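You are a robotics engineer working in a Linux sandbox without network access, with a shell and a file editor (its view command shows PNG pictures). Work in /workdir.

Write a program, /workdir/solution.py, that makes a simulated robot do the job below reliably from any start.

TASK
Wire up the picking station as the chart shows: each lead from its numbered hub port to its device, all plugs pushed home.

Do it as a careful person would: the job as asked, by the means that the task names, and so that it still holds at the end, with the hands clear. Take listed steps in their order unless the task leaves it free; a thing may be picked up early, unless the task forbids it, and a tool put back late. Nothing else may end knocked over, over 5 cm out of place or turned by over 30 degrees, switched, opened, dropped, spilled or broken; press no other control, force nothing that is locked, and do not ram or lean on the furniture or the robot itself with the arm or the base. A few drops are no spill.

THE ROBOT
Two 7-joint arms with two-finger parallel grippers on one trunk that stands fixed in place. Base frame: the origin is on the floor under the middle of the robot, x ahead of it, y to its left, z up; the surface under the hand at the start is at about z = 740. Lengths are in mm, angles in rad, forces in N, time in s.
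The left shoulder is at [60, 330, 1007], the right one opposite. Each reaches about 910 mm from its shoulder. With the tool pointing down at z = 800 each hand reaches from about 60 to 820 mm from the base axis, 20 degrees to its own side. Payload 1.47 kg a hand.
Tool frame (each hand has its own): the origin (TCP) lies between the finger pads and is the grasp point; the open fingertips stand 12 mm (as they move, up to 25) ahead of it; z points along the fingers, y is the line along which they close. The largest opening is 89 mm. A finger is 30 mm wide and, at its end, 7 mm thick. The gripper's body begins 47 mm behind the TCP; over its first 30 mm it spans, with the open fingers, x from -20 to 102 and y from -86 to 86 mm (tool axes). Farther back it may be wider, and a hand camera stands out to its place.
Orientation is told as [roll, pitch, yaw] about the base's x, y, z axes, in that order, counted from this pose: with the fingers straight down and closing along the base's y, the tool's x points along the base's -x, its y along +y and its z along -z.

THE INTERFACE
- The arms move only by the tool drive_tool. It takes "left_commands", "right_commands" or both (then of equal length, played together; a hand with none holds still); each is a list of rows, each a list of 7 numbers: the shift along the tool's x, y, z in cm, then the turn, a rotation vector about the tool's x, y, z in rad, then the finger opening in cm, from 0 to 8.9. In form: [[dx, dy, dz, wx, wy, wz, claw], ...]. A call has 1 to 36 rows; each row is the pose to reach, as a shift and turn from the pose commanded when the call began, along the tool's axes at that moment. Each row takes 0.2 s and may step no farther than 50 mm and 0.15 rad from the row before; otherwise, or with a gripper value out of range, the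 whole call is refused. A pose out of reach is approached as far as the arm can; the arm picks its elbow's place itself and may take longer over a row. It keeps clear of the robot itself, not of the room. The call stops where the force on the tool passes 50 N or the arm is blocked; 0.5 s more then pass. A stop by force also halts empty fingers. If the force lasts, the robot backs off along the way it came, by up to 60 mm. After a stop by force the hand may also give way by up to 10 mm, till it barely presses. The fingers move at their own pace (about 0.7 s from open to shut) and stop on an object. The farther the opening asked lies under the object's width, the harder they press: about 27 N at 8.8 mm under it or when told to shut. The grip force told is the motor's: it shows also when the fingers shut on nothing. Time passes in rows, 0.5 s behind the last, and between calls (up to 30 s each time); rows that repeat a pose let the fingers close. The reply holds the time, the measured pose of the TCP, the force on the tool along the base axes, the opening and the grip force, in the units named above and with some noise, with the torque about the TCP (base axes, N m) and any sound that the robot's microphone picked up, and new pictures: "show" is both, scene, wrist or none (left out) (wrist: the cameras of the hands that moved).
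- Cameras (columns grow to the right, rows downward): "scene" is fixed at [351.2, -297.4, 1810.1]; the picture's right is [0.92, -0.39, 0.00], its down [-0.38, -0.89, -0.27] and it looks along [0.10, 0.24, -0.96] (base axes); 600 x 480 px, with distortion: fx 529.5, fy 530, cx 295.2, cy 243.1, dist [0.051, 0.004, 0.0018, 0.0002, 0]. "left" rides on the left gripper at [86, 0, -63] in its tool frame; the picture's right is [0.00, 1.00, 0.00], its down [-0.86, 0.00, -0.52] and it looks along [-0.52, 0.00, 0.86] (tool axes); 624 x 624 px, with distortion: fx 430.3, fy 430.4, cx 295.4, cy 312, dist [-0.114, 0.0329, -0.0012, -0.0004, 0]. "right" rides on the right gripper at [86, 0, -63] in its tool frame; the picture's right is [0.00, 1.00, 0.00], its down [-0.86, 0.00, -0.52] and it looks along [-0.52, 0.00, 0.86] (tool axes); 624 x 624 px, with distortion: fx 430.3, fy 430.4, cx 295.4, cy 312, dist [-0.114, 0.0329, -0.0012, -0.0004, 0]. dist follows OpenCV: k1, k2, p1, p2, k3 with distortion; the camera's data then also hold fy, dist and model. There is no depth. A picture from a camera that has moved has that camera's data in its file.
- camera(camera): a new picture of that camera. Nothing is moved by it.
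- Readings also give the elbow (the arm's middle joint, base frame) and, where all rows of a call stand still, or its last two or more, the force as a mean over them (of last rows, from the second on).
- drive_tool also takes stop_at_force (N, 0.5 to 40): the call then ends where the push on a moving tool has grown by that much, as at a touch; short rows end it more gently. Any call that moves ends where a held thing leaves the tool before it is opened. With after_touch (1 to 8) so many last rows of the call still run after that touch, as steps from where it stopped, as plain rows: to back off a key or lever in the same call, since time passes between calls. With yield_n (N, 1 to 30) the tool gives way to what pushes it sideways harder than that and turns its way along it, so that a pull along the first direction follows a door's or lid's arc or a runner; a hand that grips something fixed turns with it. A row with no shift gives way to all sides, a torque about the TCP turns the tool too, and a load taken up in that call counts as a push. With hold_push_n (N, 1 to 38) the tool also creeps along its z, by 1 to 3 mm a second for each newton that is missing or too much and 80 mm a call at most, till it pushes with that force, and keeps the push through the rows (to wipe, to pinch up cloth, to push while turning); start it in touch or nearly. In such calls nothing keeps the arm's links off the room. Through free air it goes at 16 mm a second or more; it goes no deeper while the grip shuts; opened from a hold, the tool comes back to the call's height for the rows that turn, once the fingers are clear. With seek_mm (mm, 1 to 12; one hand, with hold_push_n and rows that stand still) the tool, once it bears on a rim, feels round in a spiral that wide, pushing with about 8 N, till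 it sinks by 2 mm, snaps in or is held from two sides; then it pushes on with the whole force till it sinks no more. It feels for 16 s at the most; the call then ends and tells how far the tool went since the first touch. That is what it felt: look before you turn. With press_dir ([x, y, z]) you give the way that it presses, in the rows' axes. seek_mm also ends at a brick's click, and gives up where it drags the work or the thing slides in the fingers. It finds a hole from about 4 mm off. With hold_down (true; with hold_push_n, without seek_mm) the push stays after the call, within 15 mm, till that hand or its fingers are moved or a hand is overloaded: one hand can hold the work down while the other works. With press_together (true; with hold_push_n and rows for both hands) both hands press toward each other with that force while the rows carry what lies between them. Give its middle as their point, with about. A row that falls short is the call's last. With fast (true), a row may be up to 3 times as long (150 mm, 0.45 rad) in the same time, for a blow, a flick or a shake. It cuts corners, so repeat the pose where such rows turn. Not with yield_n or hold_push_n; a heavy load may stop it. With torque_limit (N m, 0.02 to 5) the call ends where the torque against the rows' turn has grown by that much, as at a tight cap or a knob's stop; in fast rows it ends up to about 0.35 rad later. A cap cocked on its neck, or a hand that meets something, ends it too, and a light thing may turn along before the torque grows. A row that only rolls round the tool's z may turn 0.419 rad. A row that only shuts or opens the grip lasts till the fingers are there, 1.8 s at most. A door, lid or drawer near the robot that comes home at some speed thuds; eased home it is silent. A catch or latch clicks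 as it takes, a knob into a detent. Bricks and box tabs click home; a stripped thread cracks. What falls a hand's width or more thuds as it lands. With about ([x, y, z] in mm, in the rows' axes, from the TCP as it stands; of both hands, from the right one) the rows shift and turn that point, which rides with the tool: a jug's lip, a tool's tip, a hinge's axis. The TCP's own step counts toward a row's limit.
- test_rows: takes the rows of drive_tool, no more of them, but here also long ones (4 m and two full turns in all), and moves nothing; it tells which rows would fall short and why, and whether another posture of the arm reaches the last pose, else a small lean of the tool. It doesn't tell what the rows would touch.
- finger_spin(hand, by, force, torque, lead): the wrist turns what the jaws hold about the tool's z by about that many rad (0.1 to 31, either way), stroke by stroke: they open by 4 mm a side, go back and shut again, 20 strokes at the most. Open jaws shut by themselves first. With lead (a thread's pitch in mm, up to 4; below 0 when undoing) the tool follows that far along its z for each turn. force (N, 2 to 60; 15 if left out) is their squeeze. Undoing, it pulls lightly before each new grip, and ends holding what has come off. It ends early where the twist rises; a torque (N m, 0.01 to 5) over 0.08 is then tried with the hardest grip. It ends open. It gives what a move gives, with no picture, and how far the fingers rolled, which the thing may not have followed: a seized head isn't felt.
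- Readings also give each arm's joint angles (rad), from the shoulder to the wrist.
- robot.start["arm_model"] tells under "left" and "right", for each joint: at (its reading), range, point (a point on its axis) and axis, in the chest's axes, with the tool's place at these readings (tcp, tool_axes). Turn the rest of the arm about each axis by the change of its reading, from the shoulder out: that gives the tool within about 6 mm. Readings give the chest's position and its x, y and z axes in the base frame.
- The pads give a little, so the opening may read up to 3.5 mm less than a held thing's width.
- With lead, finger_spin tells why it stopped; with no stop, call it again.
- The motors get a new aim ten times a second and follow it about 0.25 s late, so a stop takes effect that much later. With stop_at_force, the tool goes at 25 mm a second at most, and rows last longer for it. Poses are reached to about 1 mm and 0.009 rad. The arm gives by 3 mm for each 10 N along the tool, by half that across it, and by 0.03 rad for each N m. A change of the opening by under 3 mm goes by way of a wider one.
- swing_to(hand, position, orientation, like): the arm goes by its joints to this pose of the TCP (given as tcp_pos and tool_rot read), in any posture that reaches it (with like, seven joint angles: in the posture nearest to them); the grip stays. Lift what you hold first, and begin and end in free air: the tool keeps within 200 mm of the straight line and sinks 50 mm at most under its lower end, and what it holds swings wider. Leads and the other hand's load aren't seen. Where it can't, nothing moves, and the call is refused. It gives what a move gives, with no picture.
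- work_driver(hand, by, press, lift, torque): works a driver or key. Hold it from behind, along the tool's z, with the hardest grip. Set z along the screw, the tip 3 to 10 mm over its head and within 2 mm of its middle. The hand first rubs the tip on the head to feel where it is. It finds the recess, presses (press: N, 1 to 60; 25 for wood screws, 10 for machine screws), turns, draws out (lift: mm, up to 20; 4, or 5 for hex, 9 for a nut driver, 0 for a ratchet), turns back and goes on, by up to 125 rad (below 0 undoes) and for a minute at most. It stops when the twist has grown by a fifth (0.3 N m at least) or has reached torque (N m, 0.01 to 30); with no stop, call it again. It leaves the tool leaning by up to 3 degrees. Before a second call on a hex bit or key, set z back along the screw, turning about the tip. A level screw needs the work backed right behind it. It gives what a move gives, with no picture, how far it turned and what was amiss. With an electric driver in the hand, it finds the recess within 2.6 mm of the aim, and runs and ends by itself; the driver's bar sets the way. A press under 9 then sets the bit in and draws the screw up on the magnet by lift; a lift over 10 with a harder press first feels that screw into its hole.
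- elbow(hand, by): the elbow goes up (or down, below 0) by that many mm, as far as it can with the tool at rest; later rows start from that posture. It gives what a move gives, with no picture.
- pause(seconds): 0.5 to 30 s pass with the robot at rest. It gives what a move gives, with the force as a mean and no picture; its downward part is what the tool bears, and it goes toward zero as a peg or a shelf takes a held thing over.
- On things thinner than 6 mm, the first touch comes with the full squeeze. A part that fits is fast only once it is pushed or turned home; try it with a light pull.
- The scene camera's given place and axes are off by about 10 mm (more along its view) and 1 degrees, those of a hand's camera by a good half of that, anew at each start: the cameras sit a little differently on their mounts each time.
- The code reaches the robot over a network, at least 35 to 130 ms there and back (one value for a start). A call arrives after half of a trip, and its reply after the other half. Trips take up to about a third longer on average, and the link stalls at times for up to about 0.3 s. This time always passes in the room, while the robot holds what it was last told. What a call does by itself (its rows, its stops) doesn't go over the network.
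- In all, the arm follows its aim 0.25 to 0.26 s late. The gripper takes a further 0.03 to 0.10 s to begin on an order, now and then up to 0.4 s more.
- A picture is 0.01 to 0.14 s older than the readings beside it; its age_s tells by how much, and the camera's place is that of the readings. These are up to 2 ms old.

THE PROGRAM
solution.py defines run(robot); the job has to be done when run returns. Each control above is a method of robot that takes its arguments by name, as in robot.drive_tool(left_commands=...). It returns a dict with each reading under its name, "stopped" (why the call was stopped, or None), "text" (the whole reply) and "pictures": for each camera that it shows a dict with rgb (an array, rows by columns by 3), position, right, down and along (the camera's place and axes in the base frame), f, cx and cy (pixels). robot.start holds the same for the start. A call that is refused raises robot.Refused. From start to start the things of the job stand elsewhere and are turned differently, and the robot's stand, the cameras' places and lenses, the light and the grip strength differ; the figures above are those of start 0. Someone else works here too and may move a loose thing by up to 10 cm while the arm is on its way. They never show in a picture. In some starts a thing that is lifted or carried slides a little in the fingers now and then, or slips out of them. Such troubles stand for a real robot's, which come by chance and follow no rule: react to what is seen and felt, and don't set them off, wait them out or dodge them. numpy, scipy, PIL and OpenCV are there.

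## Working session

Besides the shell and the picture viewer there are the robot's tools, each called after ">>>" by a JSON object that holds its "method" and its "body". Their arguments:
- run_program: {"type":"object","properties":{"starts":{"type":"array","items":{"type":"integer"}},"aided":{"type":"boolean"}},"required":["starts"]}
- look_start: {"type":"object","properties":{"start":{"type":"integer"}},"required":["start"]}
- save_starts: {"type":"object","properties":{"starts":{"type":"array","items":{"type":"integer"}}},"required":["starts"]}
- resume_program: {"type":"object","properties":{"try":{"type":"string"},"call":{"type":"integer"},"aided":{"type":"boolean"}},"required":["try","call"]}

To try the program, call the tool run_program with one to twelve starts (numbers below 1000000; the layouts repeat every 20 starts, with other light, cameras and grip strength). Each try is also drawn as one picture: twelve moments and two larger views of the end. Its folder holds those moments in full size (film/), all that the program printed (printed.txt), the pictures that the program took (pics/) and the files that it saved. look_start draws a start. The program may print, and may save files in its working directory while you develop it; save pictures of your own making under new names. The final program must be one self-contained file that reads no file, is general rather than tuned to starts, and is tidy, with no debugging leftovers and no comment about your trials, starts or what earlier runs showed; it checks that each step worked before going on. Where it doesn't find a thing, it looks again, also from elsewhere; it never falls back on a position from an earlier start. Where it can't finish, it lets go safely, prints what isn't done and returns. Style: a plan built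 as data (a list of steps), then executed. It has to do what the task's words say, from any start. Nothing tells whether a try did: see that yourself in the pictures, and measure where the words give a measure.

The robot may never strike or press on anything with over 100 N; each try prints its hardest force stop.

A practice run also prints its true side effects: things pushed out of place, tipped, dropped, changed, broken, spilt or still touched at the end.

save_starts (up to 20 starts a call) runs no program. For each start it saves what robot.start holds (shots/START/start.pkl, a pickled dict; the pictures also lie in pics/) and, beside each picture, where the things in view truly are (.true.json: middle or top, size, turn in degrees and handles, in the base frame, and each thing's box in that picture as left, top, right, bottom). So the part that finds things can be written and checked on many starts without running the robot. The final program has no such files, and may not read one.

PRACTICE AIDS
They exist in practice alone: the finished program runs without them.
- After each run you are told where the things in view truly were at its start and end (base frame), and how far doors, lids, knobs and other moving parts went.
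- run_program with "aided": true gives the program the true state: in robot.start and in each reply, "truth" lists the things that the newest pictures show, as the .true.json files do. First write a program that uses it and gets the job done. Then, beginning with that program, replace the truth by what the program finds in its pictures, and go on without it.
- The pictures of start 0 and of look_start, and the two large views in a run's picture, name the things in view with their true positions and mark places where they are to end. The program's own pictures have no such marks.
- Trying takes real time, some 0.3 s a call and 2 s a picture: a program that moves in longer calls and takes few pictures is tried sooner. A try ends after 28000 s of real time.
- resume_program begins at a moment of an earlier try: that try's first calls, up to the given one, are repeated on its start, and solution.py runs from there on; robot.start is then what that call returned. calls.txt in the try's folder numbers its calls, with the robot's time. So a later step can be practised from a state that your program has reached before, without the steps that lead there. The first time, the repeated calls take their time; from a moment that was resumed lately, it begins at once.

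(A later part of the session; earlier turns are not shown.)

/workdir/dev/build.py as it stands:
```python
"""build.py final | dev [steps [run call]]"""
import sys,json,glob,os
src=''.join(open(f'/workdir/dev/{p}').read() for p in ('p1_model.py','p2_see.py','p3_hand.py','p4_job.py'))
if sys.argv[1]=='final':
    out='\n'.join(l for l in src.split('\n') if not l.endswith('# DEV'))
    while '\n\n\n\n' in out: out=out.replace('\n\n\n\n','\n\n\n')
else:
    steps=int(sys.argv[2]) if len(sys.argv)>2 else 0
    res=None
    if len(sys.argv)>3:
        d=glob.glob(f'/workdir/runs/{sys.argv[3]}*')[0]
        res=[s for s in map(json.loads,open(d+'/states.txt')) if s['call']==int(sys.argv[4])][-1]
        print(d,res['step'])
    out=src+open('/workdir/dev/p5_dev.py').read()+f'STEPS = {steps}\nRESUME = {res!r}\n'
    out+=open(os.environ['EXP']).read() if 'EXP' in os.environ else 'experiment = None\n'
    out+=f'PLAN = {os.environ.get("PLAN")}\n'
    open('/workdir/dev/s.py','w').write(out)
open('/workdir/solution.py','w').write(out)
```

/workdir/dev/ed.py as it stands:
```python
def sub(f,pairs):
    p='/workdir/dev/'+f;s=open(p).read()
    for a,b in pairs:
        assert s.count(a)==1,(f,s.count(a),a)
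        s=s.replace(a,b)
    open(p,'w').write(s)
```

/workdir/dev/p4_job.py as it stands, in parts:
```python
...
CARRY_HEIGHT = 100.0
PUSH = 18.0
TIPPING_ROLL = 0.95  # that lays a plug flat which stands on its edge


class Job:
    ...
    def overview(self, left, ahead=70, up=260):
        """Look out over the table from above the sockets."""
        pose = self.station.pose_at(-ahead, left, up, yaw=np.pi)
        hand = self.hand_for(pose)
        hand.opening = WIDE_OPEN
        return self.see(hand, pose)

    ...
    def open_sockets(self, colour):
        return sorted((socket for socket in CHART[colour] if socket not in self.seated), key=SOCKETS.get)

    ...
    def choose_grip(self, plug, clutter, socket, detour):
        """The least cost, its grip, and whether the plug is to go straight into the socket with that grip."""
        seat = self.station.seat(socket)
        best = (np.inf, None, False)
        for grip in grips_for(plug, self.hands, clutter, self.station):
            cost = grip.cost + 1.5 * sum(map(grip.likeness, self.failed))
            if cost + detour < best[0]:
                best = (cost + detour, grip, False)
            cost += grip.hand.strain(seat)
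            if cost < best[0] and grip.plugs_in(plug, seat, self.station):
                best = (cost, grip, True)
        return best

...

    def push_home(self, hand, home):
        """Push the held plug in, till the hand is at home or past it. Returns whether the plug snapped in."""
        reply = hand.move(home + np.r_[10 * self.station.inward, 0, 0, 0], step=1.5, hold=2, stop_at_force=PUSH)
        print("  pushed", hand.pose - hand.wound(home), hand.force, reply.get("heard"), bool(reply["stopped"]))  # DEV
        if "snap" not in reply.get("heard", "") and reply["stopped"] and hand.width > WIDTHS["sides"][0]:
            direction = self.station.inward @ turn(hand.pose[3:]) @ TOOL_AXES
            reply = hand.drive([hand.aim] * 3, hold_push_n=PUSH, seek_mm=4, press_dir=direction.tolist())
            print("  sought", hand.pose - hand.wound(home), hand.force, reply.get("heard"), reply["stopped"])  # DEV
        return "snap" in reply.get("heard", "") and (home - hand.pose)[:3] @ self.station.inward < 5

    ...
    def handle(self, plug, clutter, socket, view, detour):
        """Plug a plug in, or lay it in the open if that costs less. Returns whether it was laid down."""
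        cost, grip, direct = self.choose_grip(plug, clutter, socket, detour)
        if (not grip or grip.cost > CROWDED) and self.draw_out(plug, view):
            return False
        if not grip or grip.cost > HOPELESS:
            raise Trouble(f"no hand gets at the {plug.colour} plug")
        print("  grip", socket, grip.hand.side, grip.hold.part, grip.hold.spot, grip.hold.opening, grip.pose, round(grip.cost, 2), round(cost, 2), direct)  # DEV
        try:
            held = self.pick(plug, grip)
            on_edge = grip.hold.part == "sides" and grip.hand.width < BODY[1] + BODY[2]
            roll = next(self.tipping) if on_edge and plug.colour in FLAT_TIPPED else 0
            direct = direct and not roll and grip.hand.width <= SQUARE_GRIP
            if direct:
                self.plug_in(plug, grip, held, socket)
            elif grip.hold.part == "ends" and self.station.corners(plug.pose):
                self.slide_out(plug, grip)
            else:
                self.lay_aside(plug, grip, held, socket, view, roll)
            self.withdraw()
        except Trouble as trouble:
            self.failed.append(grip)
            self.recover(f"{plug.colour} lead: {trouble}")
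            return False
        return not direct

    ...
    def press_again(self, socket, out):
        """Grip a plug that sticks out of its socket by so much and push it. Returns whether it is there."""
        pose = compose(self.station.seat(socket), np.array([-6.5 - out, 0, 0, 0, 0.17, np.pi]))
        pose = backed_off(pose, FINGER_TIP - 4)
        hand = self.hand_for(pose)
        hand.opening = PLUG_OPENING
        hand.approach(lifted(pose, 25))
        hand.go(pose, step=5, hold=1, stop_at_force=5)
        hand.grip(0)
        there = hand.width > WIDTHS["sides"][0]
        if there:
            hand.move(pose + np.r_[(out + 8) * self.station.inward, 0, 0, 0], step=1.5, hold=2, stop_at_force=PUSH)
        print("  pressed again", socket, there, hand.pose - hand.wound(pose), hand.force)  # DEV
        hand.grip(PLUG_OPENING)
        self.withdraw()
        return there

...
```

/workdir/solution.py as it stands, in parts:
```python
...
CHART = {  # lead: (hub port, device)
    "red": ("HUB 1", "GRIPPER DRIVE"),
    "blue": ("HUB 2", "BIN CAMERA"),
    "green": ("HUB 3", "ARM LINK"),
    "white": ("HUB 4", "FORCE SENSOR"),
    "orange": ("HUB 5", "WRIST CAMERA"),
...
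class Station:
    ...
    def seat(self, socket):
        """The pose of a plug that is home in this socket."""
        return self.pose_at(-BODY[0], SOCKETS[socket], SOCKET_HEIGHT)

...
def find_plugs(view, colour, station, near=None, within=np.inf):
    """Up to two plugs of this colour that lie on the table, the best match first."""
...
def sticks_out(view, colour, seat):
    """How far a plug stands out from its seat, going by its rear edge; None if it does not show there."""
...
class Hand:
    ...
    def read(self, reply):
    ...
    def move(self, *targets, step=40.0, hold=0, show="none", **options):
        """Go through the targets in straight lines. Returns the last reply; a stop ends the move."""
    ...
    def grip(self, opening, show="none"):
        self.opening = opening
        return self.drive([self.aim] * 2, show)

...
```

```bash
cd /workdir/dev; ls ../runs | tail -12; for s in 126 128; do d=$(ls -d ../runs/030*$s*); echo $d; grep -n -B6 -A5 clings $d/printed.txt | cut -c1-220; done; cat tr.py
```

```text
026_start105
027_start112
028_start112
029_start112
030_start120
030_start122
030_start123
030_start126
030_start127
030_start128
030_start130
030_start133
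../runs/030_start126
51-  overview #119 or[-136.2, 25.7, 6.5]r0.00p0.00h73m0.15
52-  close #122 gr[-173.3, -1.7, 6.5]r0.00p0.00h-41m0.13 or[-136.8, 25.7, 6.5]r0.00p0.00h73m0.10
53-  grip HUB 5 right sides (-6.5, 0) 22 [360.92 -82.02 769.11  -0.2    0.    -1.86] 3.82 5.07 True
54-  gripped [ 0.38  0.52  0.29 -0.   -0.01 -0.01] 17.7 [-0.53  0.36  0.54]
55-   heard 129 snap
56-  pushed [ 0.98  0.53 -0.99  0.   -0.02 -0.  ] [-15.79  -1.79   6.85] snap False
57:  clings [ 480.1  -168.8   821.1    -0.      0.     -3.14] [-5.8 -0.3  6.1]
58-  give way [-5.8 -0.3  6.1]
59-== make_room ('white',) call 133 t 365.5
60-  room #134 gr[-174.4, -0.8, 6.5]r0.00p0.00h-39m0.13 gr[-245.2, -126.8, 6.5]r0.00p0.00h-70m0.17
61-== wire ('white', ('HUB 4', 'FORCE SENSOR')) call 134 t 367.0
62-  overview #135 wh[-227.5, -229.0, 6.5]r0.00p0.00h93m0.15 wh[-285.0, -158.5, 6.5]r0.00p0.00h60m0.31
--
120-  close #259 gr[-171.2, -2.9, 6.5]r0.00p0.00h-33m0.12
121-  followed 259 {} 10.3
122-  grip ARM LINK right sides (-6.5, 0) 27.0 [318.67 -99.36 767.73   0.     0.     2.56] 0.9 2.67 True
123-  gripped [-0.37  0.86 -0.23  0.    0.   -0.  ] 17.1 [ 0.23 -0.12  0.18]
124-   heard 268 snap
125-  pushed [ 1.34  0.31 -0.    0.   -0.02  0.  ] [-13.65  -4.16   2.65] snap False
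126:  clings [479.8  106.1  826.8   -0.     0.    -3.14] [-5.  -0.1  2.9]
127-  give way [-5.  -0.1  2.9]
128-  overview #273 gr[-220.7, -62.5, 6.5]r0.00p0.00h-104m0.17
129-  close #276 gr[-221.4, -63.4, 6.5]r0.00p0.00h-102m0.11
130-  followed 276 {} 20.2
131-  grip HUB 3 right sides (-6.5, 0) 27.0 [ 275.29 -157.    767.73    0.      0.      1.37] 0.67 2.06 True
../runs/030_start128
108-  close #213 gr[-167.5, 3.9, 6.5]r0.00p0.00h-35m0.11
109-  followed 213 {} 9.1
110-  grip ARM LINK right sides (-6.5, 0) 27.0 [371.65 -93.12 767.75   0.     0.     2.53] 1.05 2.93 True
111-  gripped [-0.45  0.12  0.65  0.01 -0.   -0.  ] 16.6 [-0.12 -0.21 -0.01]
112-   heard 220 snap
113-  pushed [ 1.84  1.16  0.    0.   -0.01  0.  ] [-13.72  -5.65   4.7 ] snap False
114:  clings [529.9  104.8  824.7   -0.     0.    -3.14] [-0.9 -0.9  0.6]
115-  overview #224 gr[-215.6, -96.8, 6.5]r0.00p0.00h-64m0.17
116-  close #227 gr[-215.1, -96.5, 6.5]r0.00p0.00h-60m0.13
117-  followed 227 {} 14.7
118-  grip HUB 3 right sides (-6.5, 0) 27.0 [ 326.06 -191.35  767.75    0.      0.      2.09] 0.77 2.3 True
119-  gripped [ 0.04 -0.25 -0.25  0.    0.   -0.  ] 17.1 [0.07 0.27 0.37]
120-   heard 234 snap
121-  pushed [ 3.65  0.78 -0.    0.01 -0.    0.  ] [-11.6   -1.75   4.49] snap False
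122:  clings [529.9  -76.2  824.2    0.     0.    -3.14] [-4.3  0.1  2.5]
123-  give way [-4.3  0.1  2.5]
124-== inspect () call 238 t 720.6
125-  inspect {'BIN CAMERA': np.float64(0.75), 'GRIPPER DRIVE': np.float64(1.0), 'ARM LINK': np.float64(0.75)} 240
126-  inspect {'HUB 1': np.float64(-1.0), 'HUB 2': np.float64(-1.0), 'HUB 3': np.float64(-1.0)} 242
127-  inspect {'HUB 6': np.float64(-1.25), 'HUB 5': np.float64(-1.25), 'HUB 4': np.float64(-1.25)} 243
"""tr.py RUN first last : trace lines;  pic(run,n) gives the picture of call n"""
import sys,json,glob,os,numpy as np
from PIL import Image
def rundir(r): return sorted(glob.glob(f'/workdir/runs/{r}*'))[0]
def trace(r): return [json.loads(l) for l in open(rundir(r)+'/trace.txt')]
def files(r):
    T=[t for t in trace(r) if t['name']=='camera' or t['opt'].get('show') in('wrist',)]
    F=[f for f in sorted(glob.glob(rundir(r)+'/pics/*.png'),key=lambda f:int(os.path.basename(f).split('_')[0])) if not os.path.basename(f).startswith('000') and 'scene' not in f]
    F=F[len(F)-len(T):] if len(F)>len(T) else F
    return {t['n']:f for t,f in zip(T,F)}
def pic(f):
    j=json.load(open(f[:-4]+'.json'))
    j={k:(np.array(v) if isinstance(v,list) else v) for k,v in j.items()}
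    j['rgb']=np.array(Image.open(f).convert('RGB'));return j
def states(r): return [json.loads(l) for l in open(rundir(r)+'/states.txt')]
if __name__=='__main__':
    if sys.argv[1]=='pics':
        F=files(sys.argv[2]);ns=[int(a) for a in sys.argv[4:]];size=int(sys.argv[3])
        import mont
        ns=[min(F,key=lambda k:abs(k-n)) for n in ns]
        mont.mont([Image.open(F[n]).convert('RGB').rotate(180).resize((size,size),Image.LANCZOS) for n in ns],'/workdir/v/a.png',min(len(ns),max(1,1900//size)),ns)
    else:
      for t in trace(sys.argv[1]):
        if int(sys.argv[2])<=t['n']<=int(sys.argv[3]): print(t['n'],t['side'][0],t['rows'],t['t'],t.get('tcp_pos'),t.get('tool_rot'),'F',t.get('force'),'T',t.get('wrist_torque'),'w',t.get('width'),'el',t.get('elbow'),{k:v for k,v in t['opt'].items() if v!='none'},(t['stopped'] or '')[:60])
```

```bash
cd /workdir/dev; python3 tr.py 030_start126 127 134 | cut -c1-330; echo; python3 tr.py 030_start126 266 273| cut -c1-330; echo; python3 tr.py 030_start128 218 224| cut -c1-330;  python3 tr.py 030_start128 232 238| cut -c1-330; echo normal; python3 tr.py 030_start130 95 110| cut -c1-330
```

```text
127 r 16 346.0 [462.2, -169.0, 840.2] [0.0, -0.005, -3.135] F [0.6, 0.3, -0.1] T [-0.03, 0.03, 0.01] w 17.7 el [130.9, -304.4, 1295.2] {'stop_at_force': 6} 
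128 r 5 348.2 [461.9, -168.9, 808.2] [0.0, -0.005, -3.135] F [-0.1, -0.2, -0.6] T [-0.02, 0.01, 0.0] w 17.7 el [154.6, -304.8, 1289.5] {'stop_at_force': 6} 
129 r 18 352.5 [476.5, -168.5, 807.4] [0.002, -0.021, -3.141] F [-16.3, -1.6, 6.7] T [-0.02, 0.3, -0.07] w 17.1 el [167.4, -304.5, 1283.8] {'stop_at_force': 18.0} 
130 r 2 354.1 [476.4, -168.6, 807.5] [0.001, -0.023, 3.142] F [0.1, 0.3, -0.3] T [-0.01, -0.01, 0.0] w 27.3 el [168.8, -304.7, 1284.0] {} 
131 r 4 355.7 [480.1, -168.8, 821.1] [-0.003, 0.0, -3.142] F [-5.8, -0.3, 6.1] T [0.03, -0.08, 0.03] w 27.3 el [158.3, -305.7, 1287.2] {'stop_at_force': 4} stopped in row 1 (right hand): the force on the tool changed
132 r 8 358.1 [454.0, -169.9, 820.1] [-0.003, -0.003, 3.142] F [-0.3, 0.7, -0.5] T [0.0, 0.0, 0.02] w 27.3 el [139.4, -309.1, 1293.0] {'stop_at_force': 4} 
133 r 6 365.5 [452.6, -168.4, 980.8] [-0.003, -0.003, 3.142] F [-0.1, -0.8, 0.2] T [0.02, -0.02, 0.01] w 27.3 el [64.4, -318.1, 1303.7] {'stop_at_force': 4} 
134 r 4 367.0 [424.6, -260.0, 999.2] [-0.002, 0.005, -3.142] F [0.4, 0.1, 0.4] T [-0.02, -0.01, 0.02] w 87.9 el [6.5, -325.6, 1300.2] {'show': 'wrist'} 

266 r 5 728.5 [456.6, 105.1, 806.7] [-0.002, 0.002, -3.14] F [0.7, 0.5, 0.3] T [0.02, -0.01, 0.02] w 16.7 el [256.5, -232.9, 1207.0] {'stop_at_force': 6} 
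267 r 2 729.5 [455.4, 105.3, 805.7] [-0.002, 0.002, -3.14] F [0.4, 0.2, 0.0] T [-0.02, 0.0, 0.0] w 16.7 el [256.9, -229.4, 1205.9] {} 
268 r 21 734.4 [475.1, 105.5, 806.0] [0.004, -0.015, -3.136] F [-13.4, -3.7, 2.8] T [-0.11, 0.25, -0.09] w 16.7 el [263.8, -230.8, 1196.2] {'stop_at_force': 18.0} 
269 r 2 736.0 [475.2, 105.5, 806.1] [0.002, -0.017, -3.138] F [-0.4, -0.3, 0.6] T [-0.02, 0.01, -0.01] w 26.8 el [262.4, -228.4, 1196.2] {} 
270 r 4 737.8 [479.8, 106.1, 826.8] [-0.004, 0.0, -3.138] F [-5.0, -0.1, 2.9] T [-0.06, 0.02, -0.09] w 26.8 el [258.0, -228.9, 1205.6] {'stop_at_force': 4} stopped in row 2 (right hand): the force on the tool changed
271 r 9 740.2 [453.4, 104.7, 825.1] [-0.002, 0.002, -3.138] F [-0.6, 1.3, -0.4] T [0.01, -0.02, 0.0] w 26.8 el [252.9, -236.0, 1217.1] {'stop_at_force': 4} 
272 r 6 747.5 [455.3, 105.7, 978.7] [-0.002, 0.002, -3.138] F [0.3, -0.2, 1.1] T [0.01, 0.02, -0.01] w 26.8 el [208.7, -244.2, 1247.5] {'stop_at_force': 4} 
273 r 7 749.5 [424.7, -103.6, 1002.4] [0.0, -0.002, 3.138] F [0.6, -0.3, 0.5] T [0.02, -0.03, 0.01] w 87.6 el [53.2, -305.1, 1303.7] {'show': 'wrist'} 

218 r 22 651.0 [505.5, 103.4, 839.8] [0.002, -0.002, 3.14] F [-0.4, 0.0, -0.7] T [-0.02, 0.03, 0.01] w 16.6 el [276.0, -235.7, 1190.9] {'stop_at_force': 6} 
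219 r 5 653.2 [505.2, 104.3, 806.7] [0.002, -0.002, 3.14] F [-1.4, -0.3, -0.2] T [-0.02, 0.0, 0.0] w 16.6 el [282.5, -232.4, 1174.5] {'stop_at_force': 6} 
220 r 21 658.0 [525.3, 105.4, 806.9] [0.003, -0.016, -3.138] F [-13.8, -5.4, 4.4] T [-0.12, 0.11, -0.15] w 16.6 el [293.2, -226.4, 1161.3] {'stop_at_force': 18.0} 
221 r 2 659.6 [525.3, 105.4, 807.0] [0.003, -0.016, -3.138] F [0.6, 0.2, -0.4] T [-0.01, -0.03, -0.01] w 26.7 el [289.2, -227.1, 1162.0] {} 
222 r 4 661.4 [529.9, 104.8, 824.7] [-0.002, 0.0, -3.138] F [-0.9, -0.9, 0.6] T [-0.02, -0.02, -0.02] w 26.7 el [286.6, -228.6, 1170.4] {'stop_at_force': 4} stopped in row 2 (right hand): the force on the tool changed
223 r 6 668.6 [530.0, 104.4, 978.4] [-0.002, 0.0, -3.138] F [1.2, -0.4, 0.5] T [0.01, -0.04, 0.0] w 26.7 el [260.6, -224.4, 1202.2] {'stop_at_force': 4} 
224 r 7 670.6 [474.9, -97.5, 1000.9] [0.002, -0.002, -3.14] F [0.7, -0.5, 0.5] T [0.0, -0.01, -0.03] w 87.8 el [105.2, -302.2, 1297.8] {'show': 'wrist'} 
232 r 21 700.6 [506.1, -77.4, 839.3] [-0.003, 0.001, -3.138] F [0.2, 0.6, -0.4] T [0.0, -0.02, 0.02] w 17.1 el [230.9, -345.5, 1251.0] {'stop_at_force': 6} 
233 r 5 702.8 [506.9, -77.2, 806.5] [-0.003, 0.001, -3.138] F [-0.7, 0.5, 0.1] T [-0.02, 0.0, 0.0] w 17.1 el [247.1, -342.7, 1240.6] {'stop_at_force': 6} 
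234 r 21 707.6 [527.8, -76.7, 806.0] [0.005, 0.0, -3.14] F [-11.4, -1.8, 4.5] T [-0.02, 0.12, -0.04] w 16.9 el [259.8, -341.3, 1223.7] {'stop_at_force': 18.0} 
235 r 2 709.2 [527.8, -76.7, 806.1] [0.005, 0.0, -3.14] F [0.4, 0.3, -0.1] T [-0.02, 0.04, 0.0] w 26.7 el [259.8, -341.3, 1223.7] {} 
236 r 4 710.9 [529.9, -76.2, 824.2] [0.003, 0.003, -3.14] F [-4.3, 0.1, 2.5] T [-0.06, 0.01, -0.08] w 27.3 el [250.9, -343.1, 1234.3] {'stop_at_force': 4} stopped in row 1 (right hand): the force on the tool changed
237 r 8 713.3 [502.9, -76.6, 821.9] [0.002, 0.005, -3.14] F [-0.2, 0.3, 0.0] T [-0.01, 0.01, 0.01] w 26.7 el [233.2, -342.0, 1247.2] {'stop_at_force': 4} 
238 r 6 720.6 [502.9, -76.4, 978.9] [0.002, 0.005, -3.14] F [0.0, -0.3, 0.5] T [0.03, 0.02, -0.01] w 26.7 el [167.0, -328.0, 1285.9] {'stop_at_force': 4} 
normal
95 r 2 250.7 [523.3, -136.1, 999.2] [0.004, 0.007, 3.138] F [-0.7, -0.1, -1.1] T [-0.03, 0.0, 0.01] w 87.9 el [128.3, -293.9, 1293.0] {'show': 'wrist'} 
96 r 11 253.7 [378.6, -510.5, 1079.8] [0.003, 0.004, -3.141] F [-0.4, -0.2, -0.1] T [-0.03, 0.02, 0.01] w 87.9 el [-30.3, -401.7, 1277.5] {} 
97 l 14 257.2 [524.1, 22.7, 999.0] [0.0, 0.002, -3.14] F [-0.3, -0.9, -0.7] T [0.01, 0.0, 0.0] w 89.0 el [196.4, 299.2, 1267.1] {'show': 'wrist'} 
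98 l 13 261.1 [594.6, 26.0, 872.0] [0.003, 0.002, -1.698] F [0.2, -0.4, 0.1] T [-0.02, 0.0, -0.02] w 26.8 el [256.4, 262.8, 1219.8] {'show': 'wrist'} 
99 l 4 262.5 [534.8, -29.2, 856.3] [0.003, 0.002, -1.7] F [-0.1, -0.3, -0.1] T [0.01, -0.02, -0.01] w 26.8 el [239.9, 247.6, 1227.8] {'show': 'wrist'} 
100 l 4 263.9 [489.7, 42.2, 852.9] [-0.002, -0.002, -1.697] F [-0.8, 0.0, -0.5] T [-0.01, -0.04, 0.01] w 26.8 el [191.3, 282.7, 1270.6] {'show': 'wrist'} 
101 l 21 269.7 [509.6, 32.6, 867.8] [-0.002, 0.0, 1.888] F [0.6, 0.7, -0.9] T [-0.02, 0.03, 0.02] w 49.8 el [229.8, 319.4, 1251.0] {} 
102 l 14 273.1 [523.0, 26.0, 875.6] [-0.002, 0.0, 0.098] F [0.2, 0.1, -1.3] T [-0.01, 0.0, -0.02] w 49.8 el [272.3, 355.1, 1212.2] {} 
103 l 10 277.4 [523.5, 27.6, 785.6] [0.0, 0.002, 0.092] F [-0.2, 0.1, 0.4] T [-0.02, 0.01, 0.01] w 49.8 el [303.1, 351.8, 1178.8] {'stop_at_force': 10} 
104 l 2 278.4 [523.0, 26.4, 785.6] [0.0, 0.002, 0.092] F [0.0, 0.2, 0.0] T [0.01, 0.03, 0.03] w 49.8 el [300.3, 351.8, 1176.7] {} 
105 l 5 279.9 [522.3, 26.2, 766.1] [0.0, 0.002, 0.092] F [0.3, 0.4, 0.2] T [-0.01, -0.01, 0.01] w 49.8 el [307.6, 347.8, 1173.2] {'stop_at_force': 6} 
106 l 2 280.9 [522.4, 26.2, 766.3] [0.0, 0.002, 0.101] F [0.0, 0.3, 0.6] T [0.02, 0.02, 0.02] w 49.8 el [307.9, 348.9, 1173.6] {} 
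107 l 2 281.8 [523.4, 26.7, 766.0] [0.0, 0.002, 0.101] F [-0.7, -0.6, -0.3] T [-0.03, 0.02, 0.01] w 49.8 el [307.5, 351.1, 1169.0] {} 
108 l 2 283.0 [523.4, 26.8, 766.0] [0.0, 0.002, 0.092] F [-0.3, 0.0, 0.0] T [-0.02, -0.02, 0.03] w 36.9 el [307.5, 351.1, 1169.0] {} 
109 l 6 284.7 [496.6, 25.5, 767.0] [0.0, 0.0, 0.094] F [-0.6, 0.2, -0.1] T [-0.02, -0.05, 0.01] w 36.9 el [297.9, 351.5, 1185.4] {'stop_at_force': 5} 
110 l 2 285.9 [496.3, 25.3, 767.0] [0.002, -0.007, 0.093] F [-0.4, 0.4, -0.3] T [-0.01, 0.01, -0.01] w 49.7 el [300.8, 351.1, 1186.6] {} 
```

```bash
cd /workdir/dev; python3 - <<'E'
from ed import sub
sub('p4_job.py',[
("hand.move(home + np.r_[10 * self.station.inward, 0, 0, 0], step=1.5, hold=2, stop_at_force=PUSH)","hand.move(home + np.r_[OVERSHOOT * self.station.inward, 0, 0, 0], step=1.5, hold=2, stop_at_force=PUSH)"),
("hand.move(pose + np.r_[(out + 8) * self.station.inward, 0, 0, 0], step=1.5, hold=2, stop_at_force=PUSH)","self.push(hand, pose + np.r_[out * self.station.inward, 0, 0, 0])"),
("PUSH = 18.0\n","PUSH = 18.0\nOVERSHOOT = 15.0  # of a push's aim, so that the yielding arm builds up that force\n"),
("        reply = hand.move(home + np.r_[OVERSHOOT * self.station.inward, 0, 0, 0], step=1.5, hold=2, stop_at_force=PUSH)\n","        reply = self.push(hand, home)\n"),
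("    def push_home(self, hand, home):\n","    def push(self, hand, home):\n        aim = home + np.r_[OVERSHOOT * self.station.inward, 0, 0, 0]\n        return hand.move(aim, step=1.5, hold=2, stop_at_force=PUSH)\n\n    def push_home(self, hand, home):\n"),
])
E
python3 build.py final; awk 'length>120{print FILENAME": "FNR": "length": "$0}' ../solution.py; python3 -m pyflakes ../solution.py; python3 - <<'E'
import ast,re,collections
s=open('/workdir/solution.py').read()
t=ast.parse(s)
names=collections.Counter(re.findall(r'[A-Za-z_]\w*',s))
for n in ast.walk(t):
    if isinstance(n,(ast.FunctionDef,ast.ClassDef)) and names[n.name]<2: print('unused',n.name)
for n in t.body:
    if isinstance(n,ast.Assign):
        for x in ast.walk(n.targets[0]):
            if isinstance(x,ast.Name) and names[x.id]<2: print('unused',x.id)
for f in ast.walk(t):
    if isinstance(f,ast.FunctionDef):
        used={x.id for x in ast.walk(f) if isinstance(x,ast.Name) and isinstance(x.ctx,ast.Load)}
        st={x.id for x in ast.walk(f) if isinstance(x,ast.Name) and isinstance(x.ctx,ast.Store)}|{a.arg for a in f.args.args}
        u=st-used-{'_','self'}
        if u: print(f.name,u)
E
```

```text
../solution.py: 1279: 122:         """Find a loose plug for one of these sockets, the handier of two: it, its clutter, its socket and an overview."""
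../solution.py: 1301: 122:         leads = [find_plugs(view, other, self.station) for other in CHART if other != colour and self.open_sockets(other)]
../solution.py: 1421: 121:         """Where this lead is threaded through a finished one: pairs of a course and the crossing, and their overview."""
../solution.py: 1431: 122:         """Draw a threaded lead back out, or else begin at its socket near the crossing. Returns whether to look again."""
../solution.py: 1557: 121:             outs = {socket: sticks_out(view, colour, self.station.seat(socket)) for socket, colour in self.seated.items()
handle {'cost'}
python3.13: No module named pyflakes
```

```bash
cd /workdir/dev; python3 - <<'E'
from ed import sub
sub('p4_job.py',[
('"""Find a loose plug for one of these sockets, the handier of two: it, its clutter, its socket and an overview."""','"""Find the handiest loose plug for these sockets. Returns it, its clutter, its socket and an overview."""'),
("        leads = [find_plugs(view, other, self.station) for other in CHART if other != colour and self.open_sockets(other)]\n",
 "        leads = [find_plugs(view, other, self.station) for other in CHART\n                 if other != colour and self.open_sockets(other)]\n"),
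('"""Where this lead is threaded through a finished one: pairs of a course and the crossing, and their overview."""','"""Where this lead is threaded through a finished one: pairs of course and crossing, and their overview."""'),
('"""Draw a threaded lead back out, or else begin at its socket near the crossing. Returns whether to look again."""','"""Draw a threaded lead back out, or begin at its socket near the crossing. Returns whether to look again."""'),
("""            outs = {socket: sticks_out(view, colour, self.station.seat(socket)) for socket, colour in self.seated.items()
                    if abs""","""            outs = {socket: sticks_out(view, colour, self.station.seat(socket))
                    for socket, colour in self.seated.items()
                    if abs"""),
('"""The least cost, its grip, and whether the plug is to go straight into the socket with that grip."""','"""The least cost, its grip, and whether the plug is to go straight into the socket with that grip."""'),
("        cost, grip, direct = self.choose_grip(plug, clutter, socket, detour)\n","        _, grip, direct = self.choose_grip(plug, clutter, socket, detour)\n"),
("round(grip.cost, 2), round(cost, 2), direct)  # DEV","round(grip.cost, 2), round(_, 2), direct)  # DEV"),
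])
E
python3 build.py final; awk 'length>120{print FILENAME": "FNR": "length": "$0}' ../solution.py; python3 build.py dev; python3 -c "import ast;ast.parse(open('/workdir/solution.py').read())"; mkdir -p old20; cp p*.py old20/
```

```text
(no output)
```

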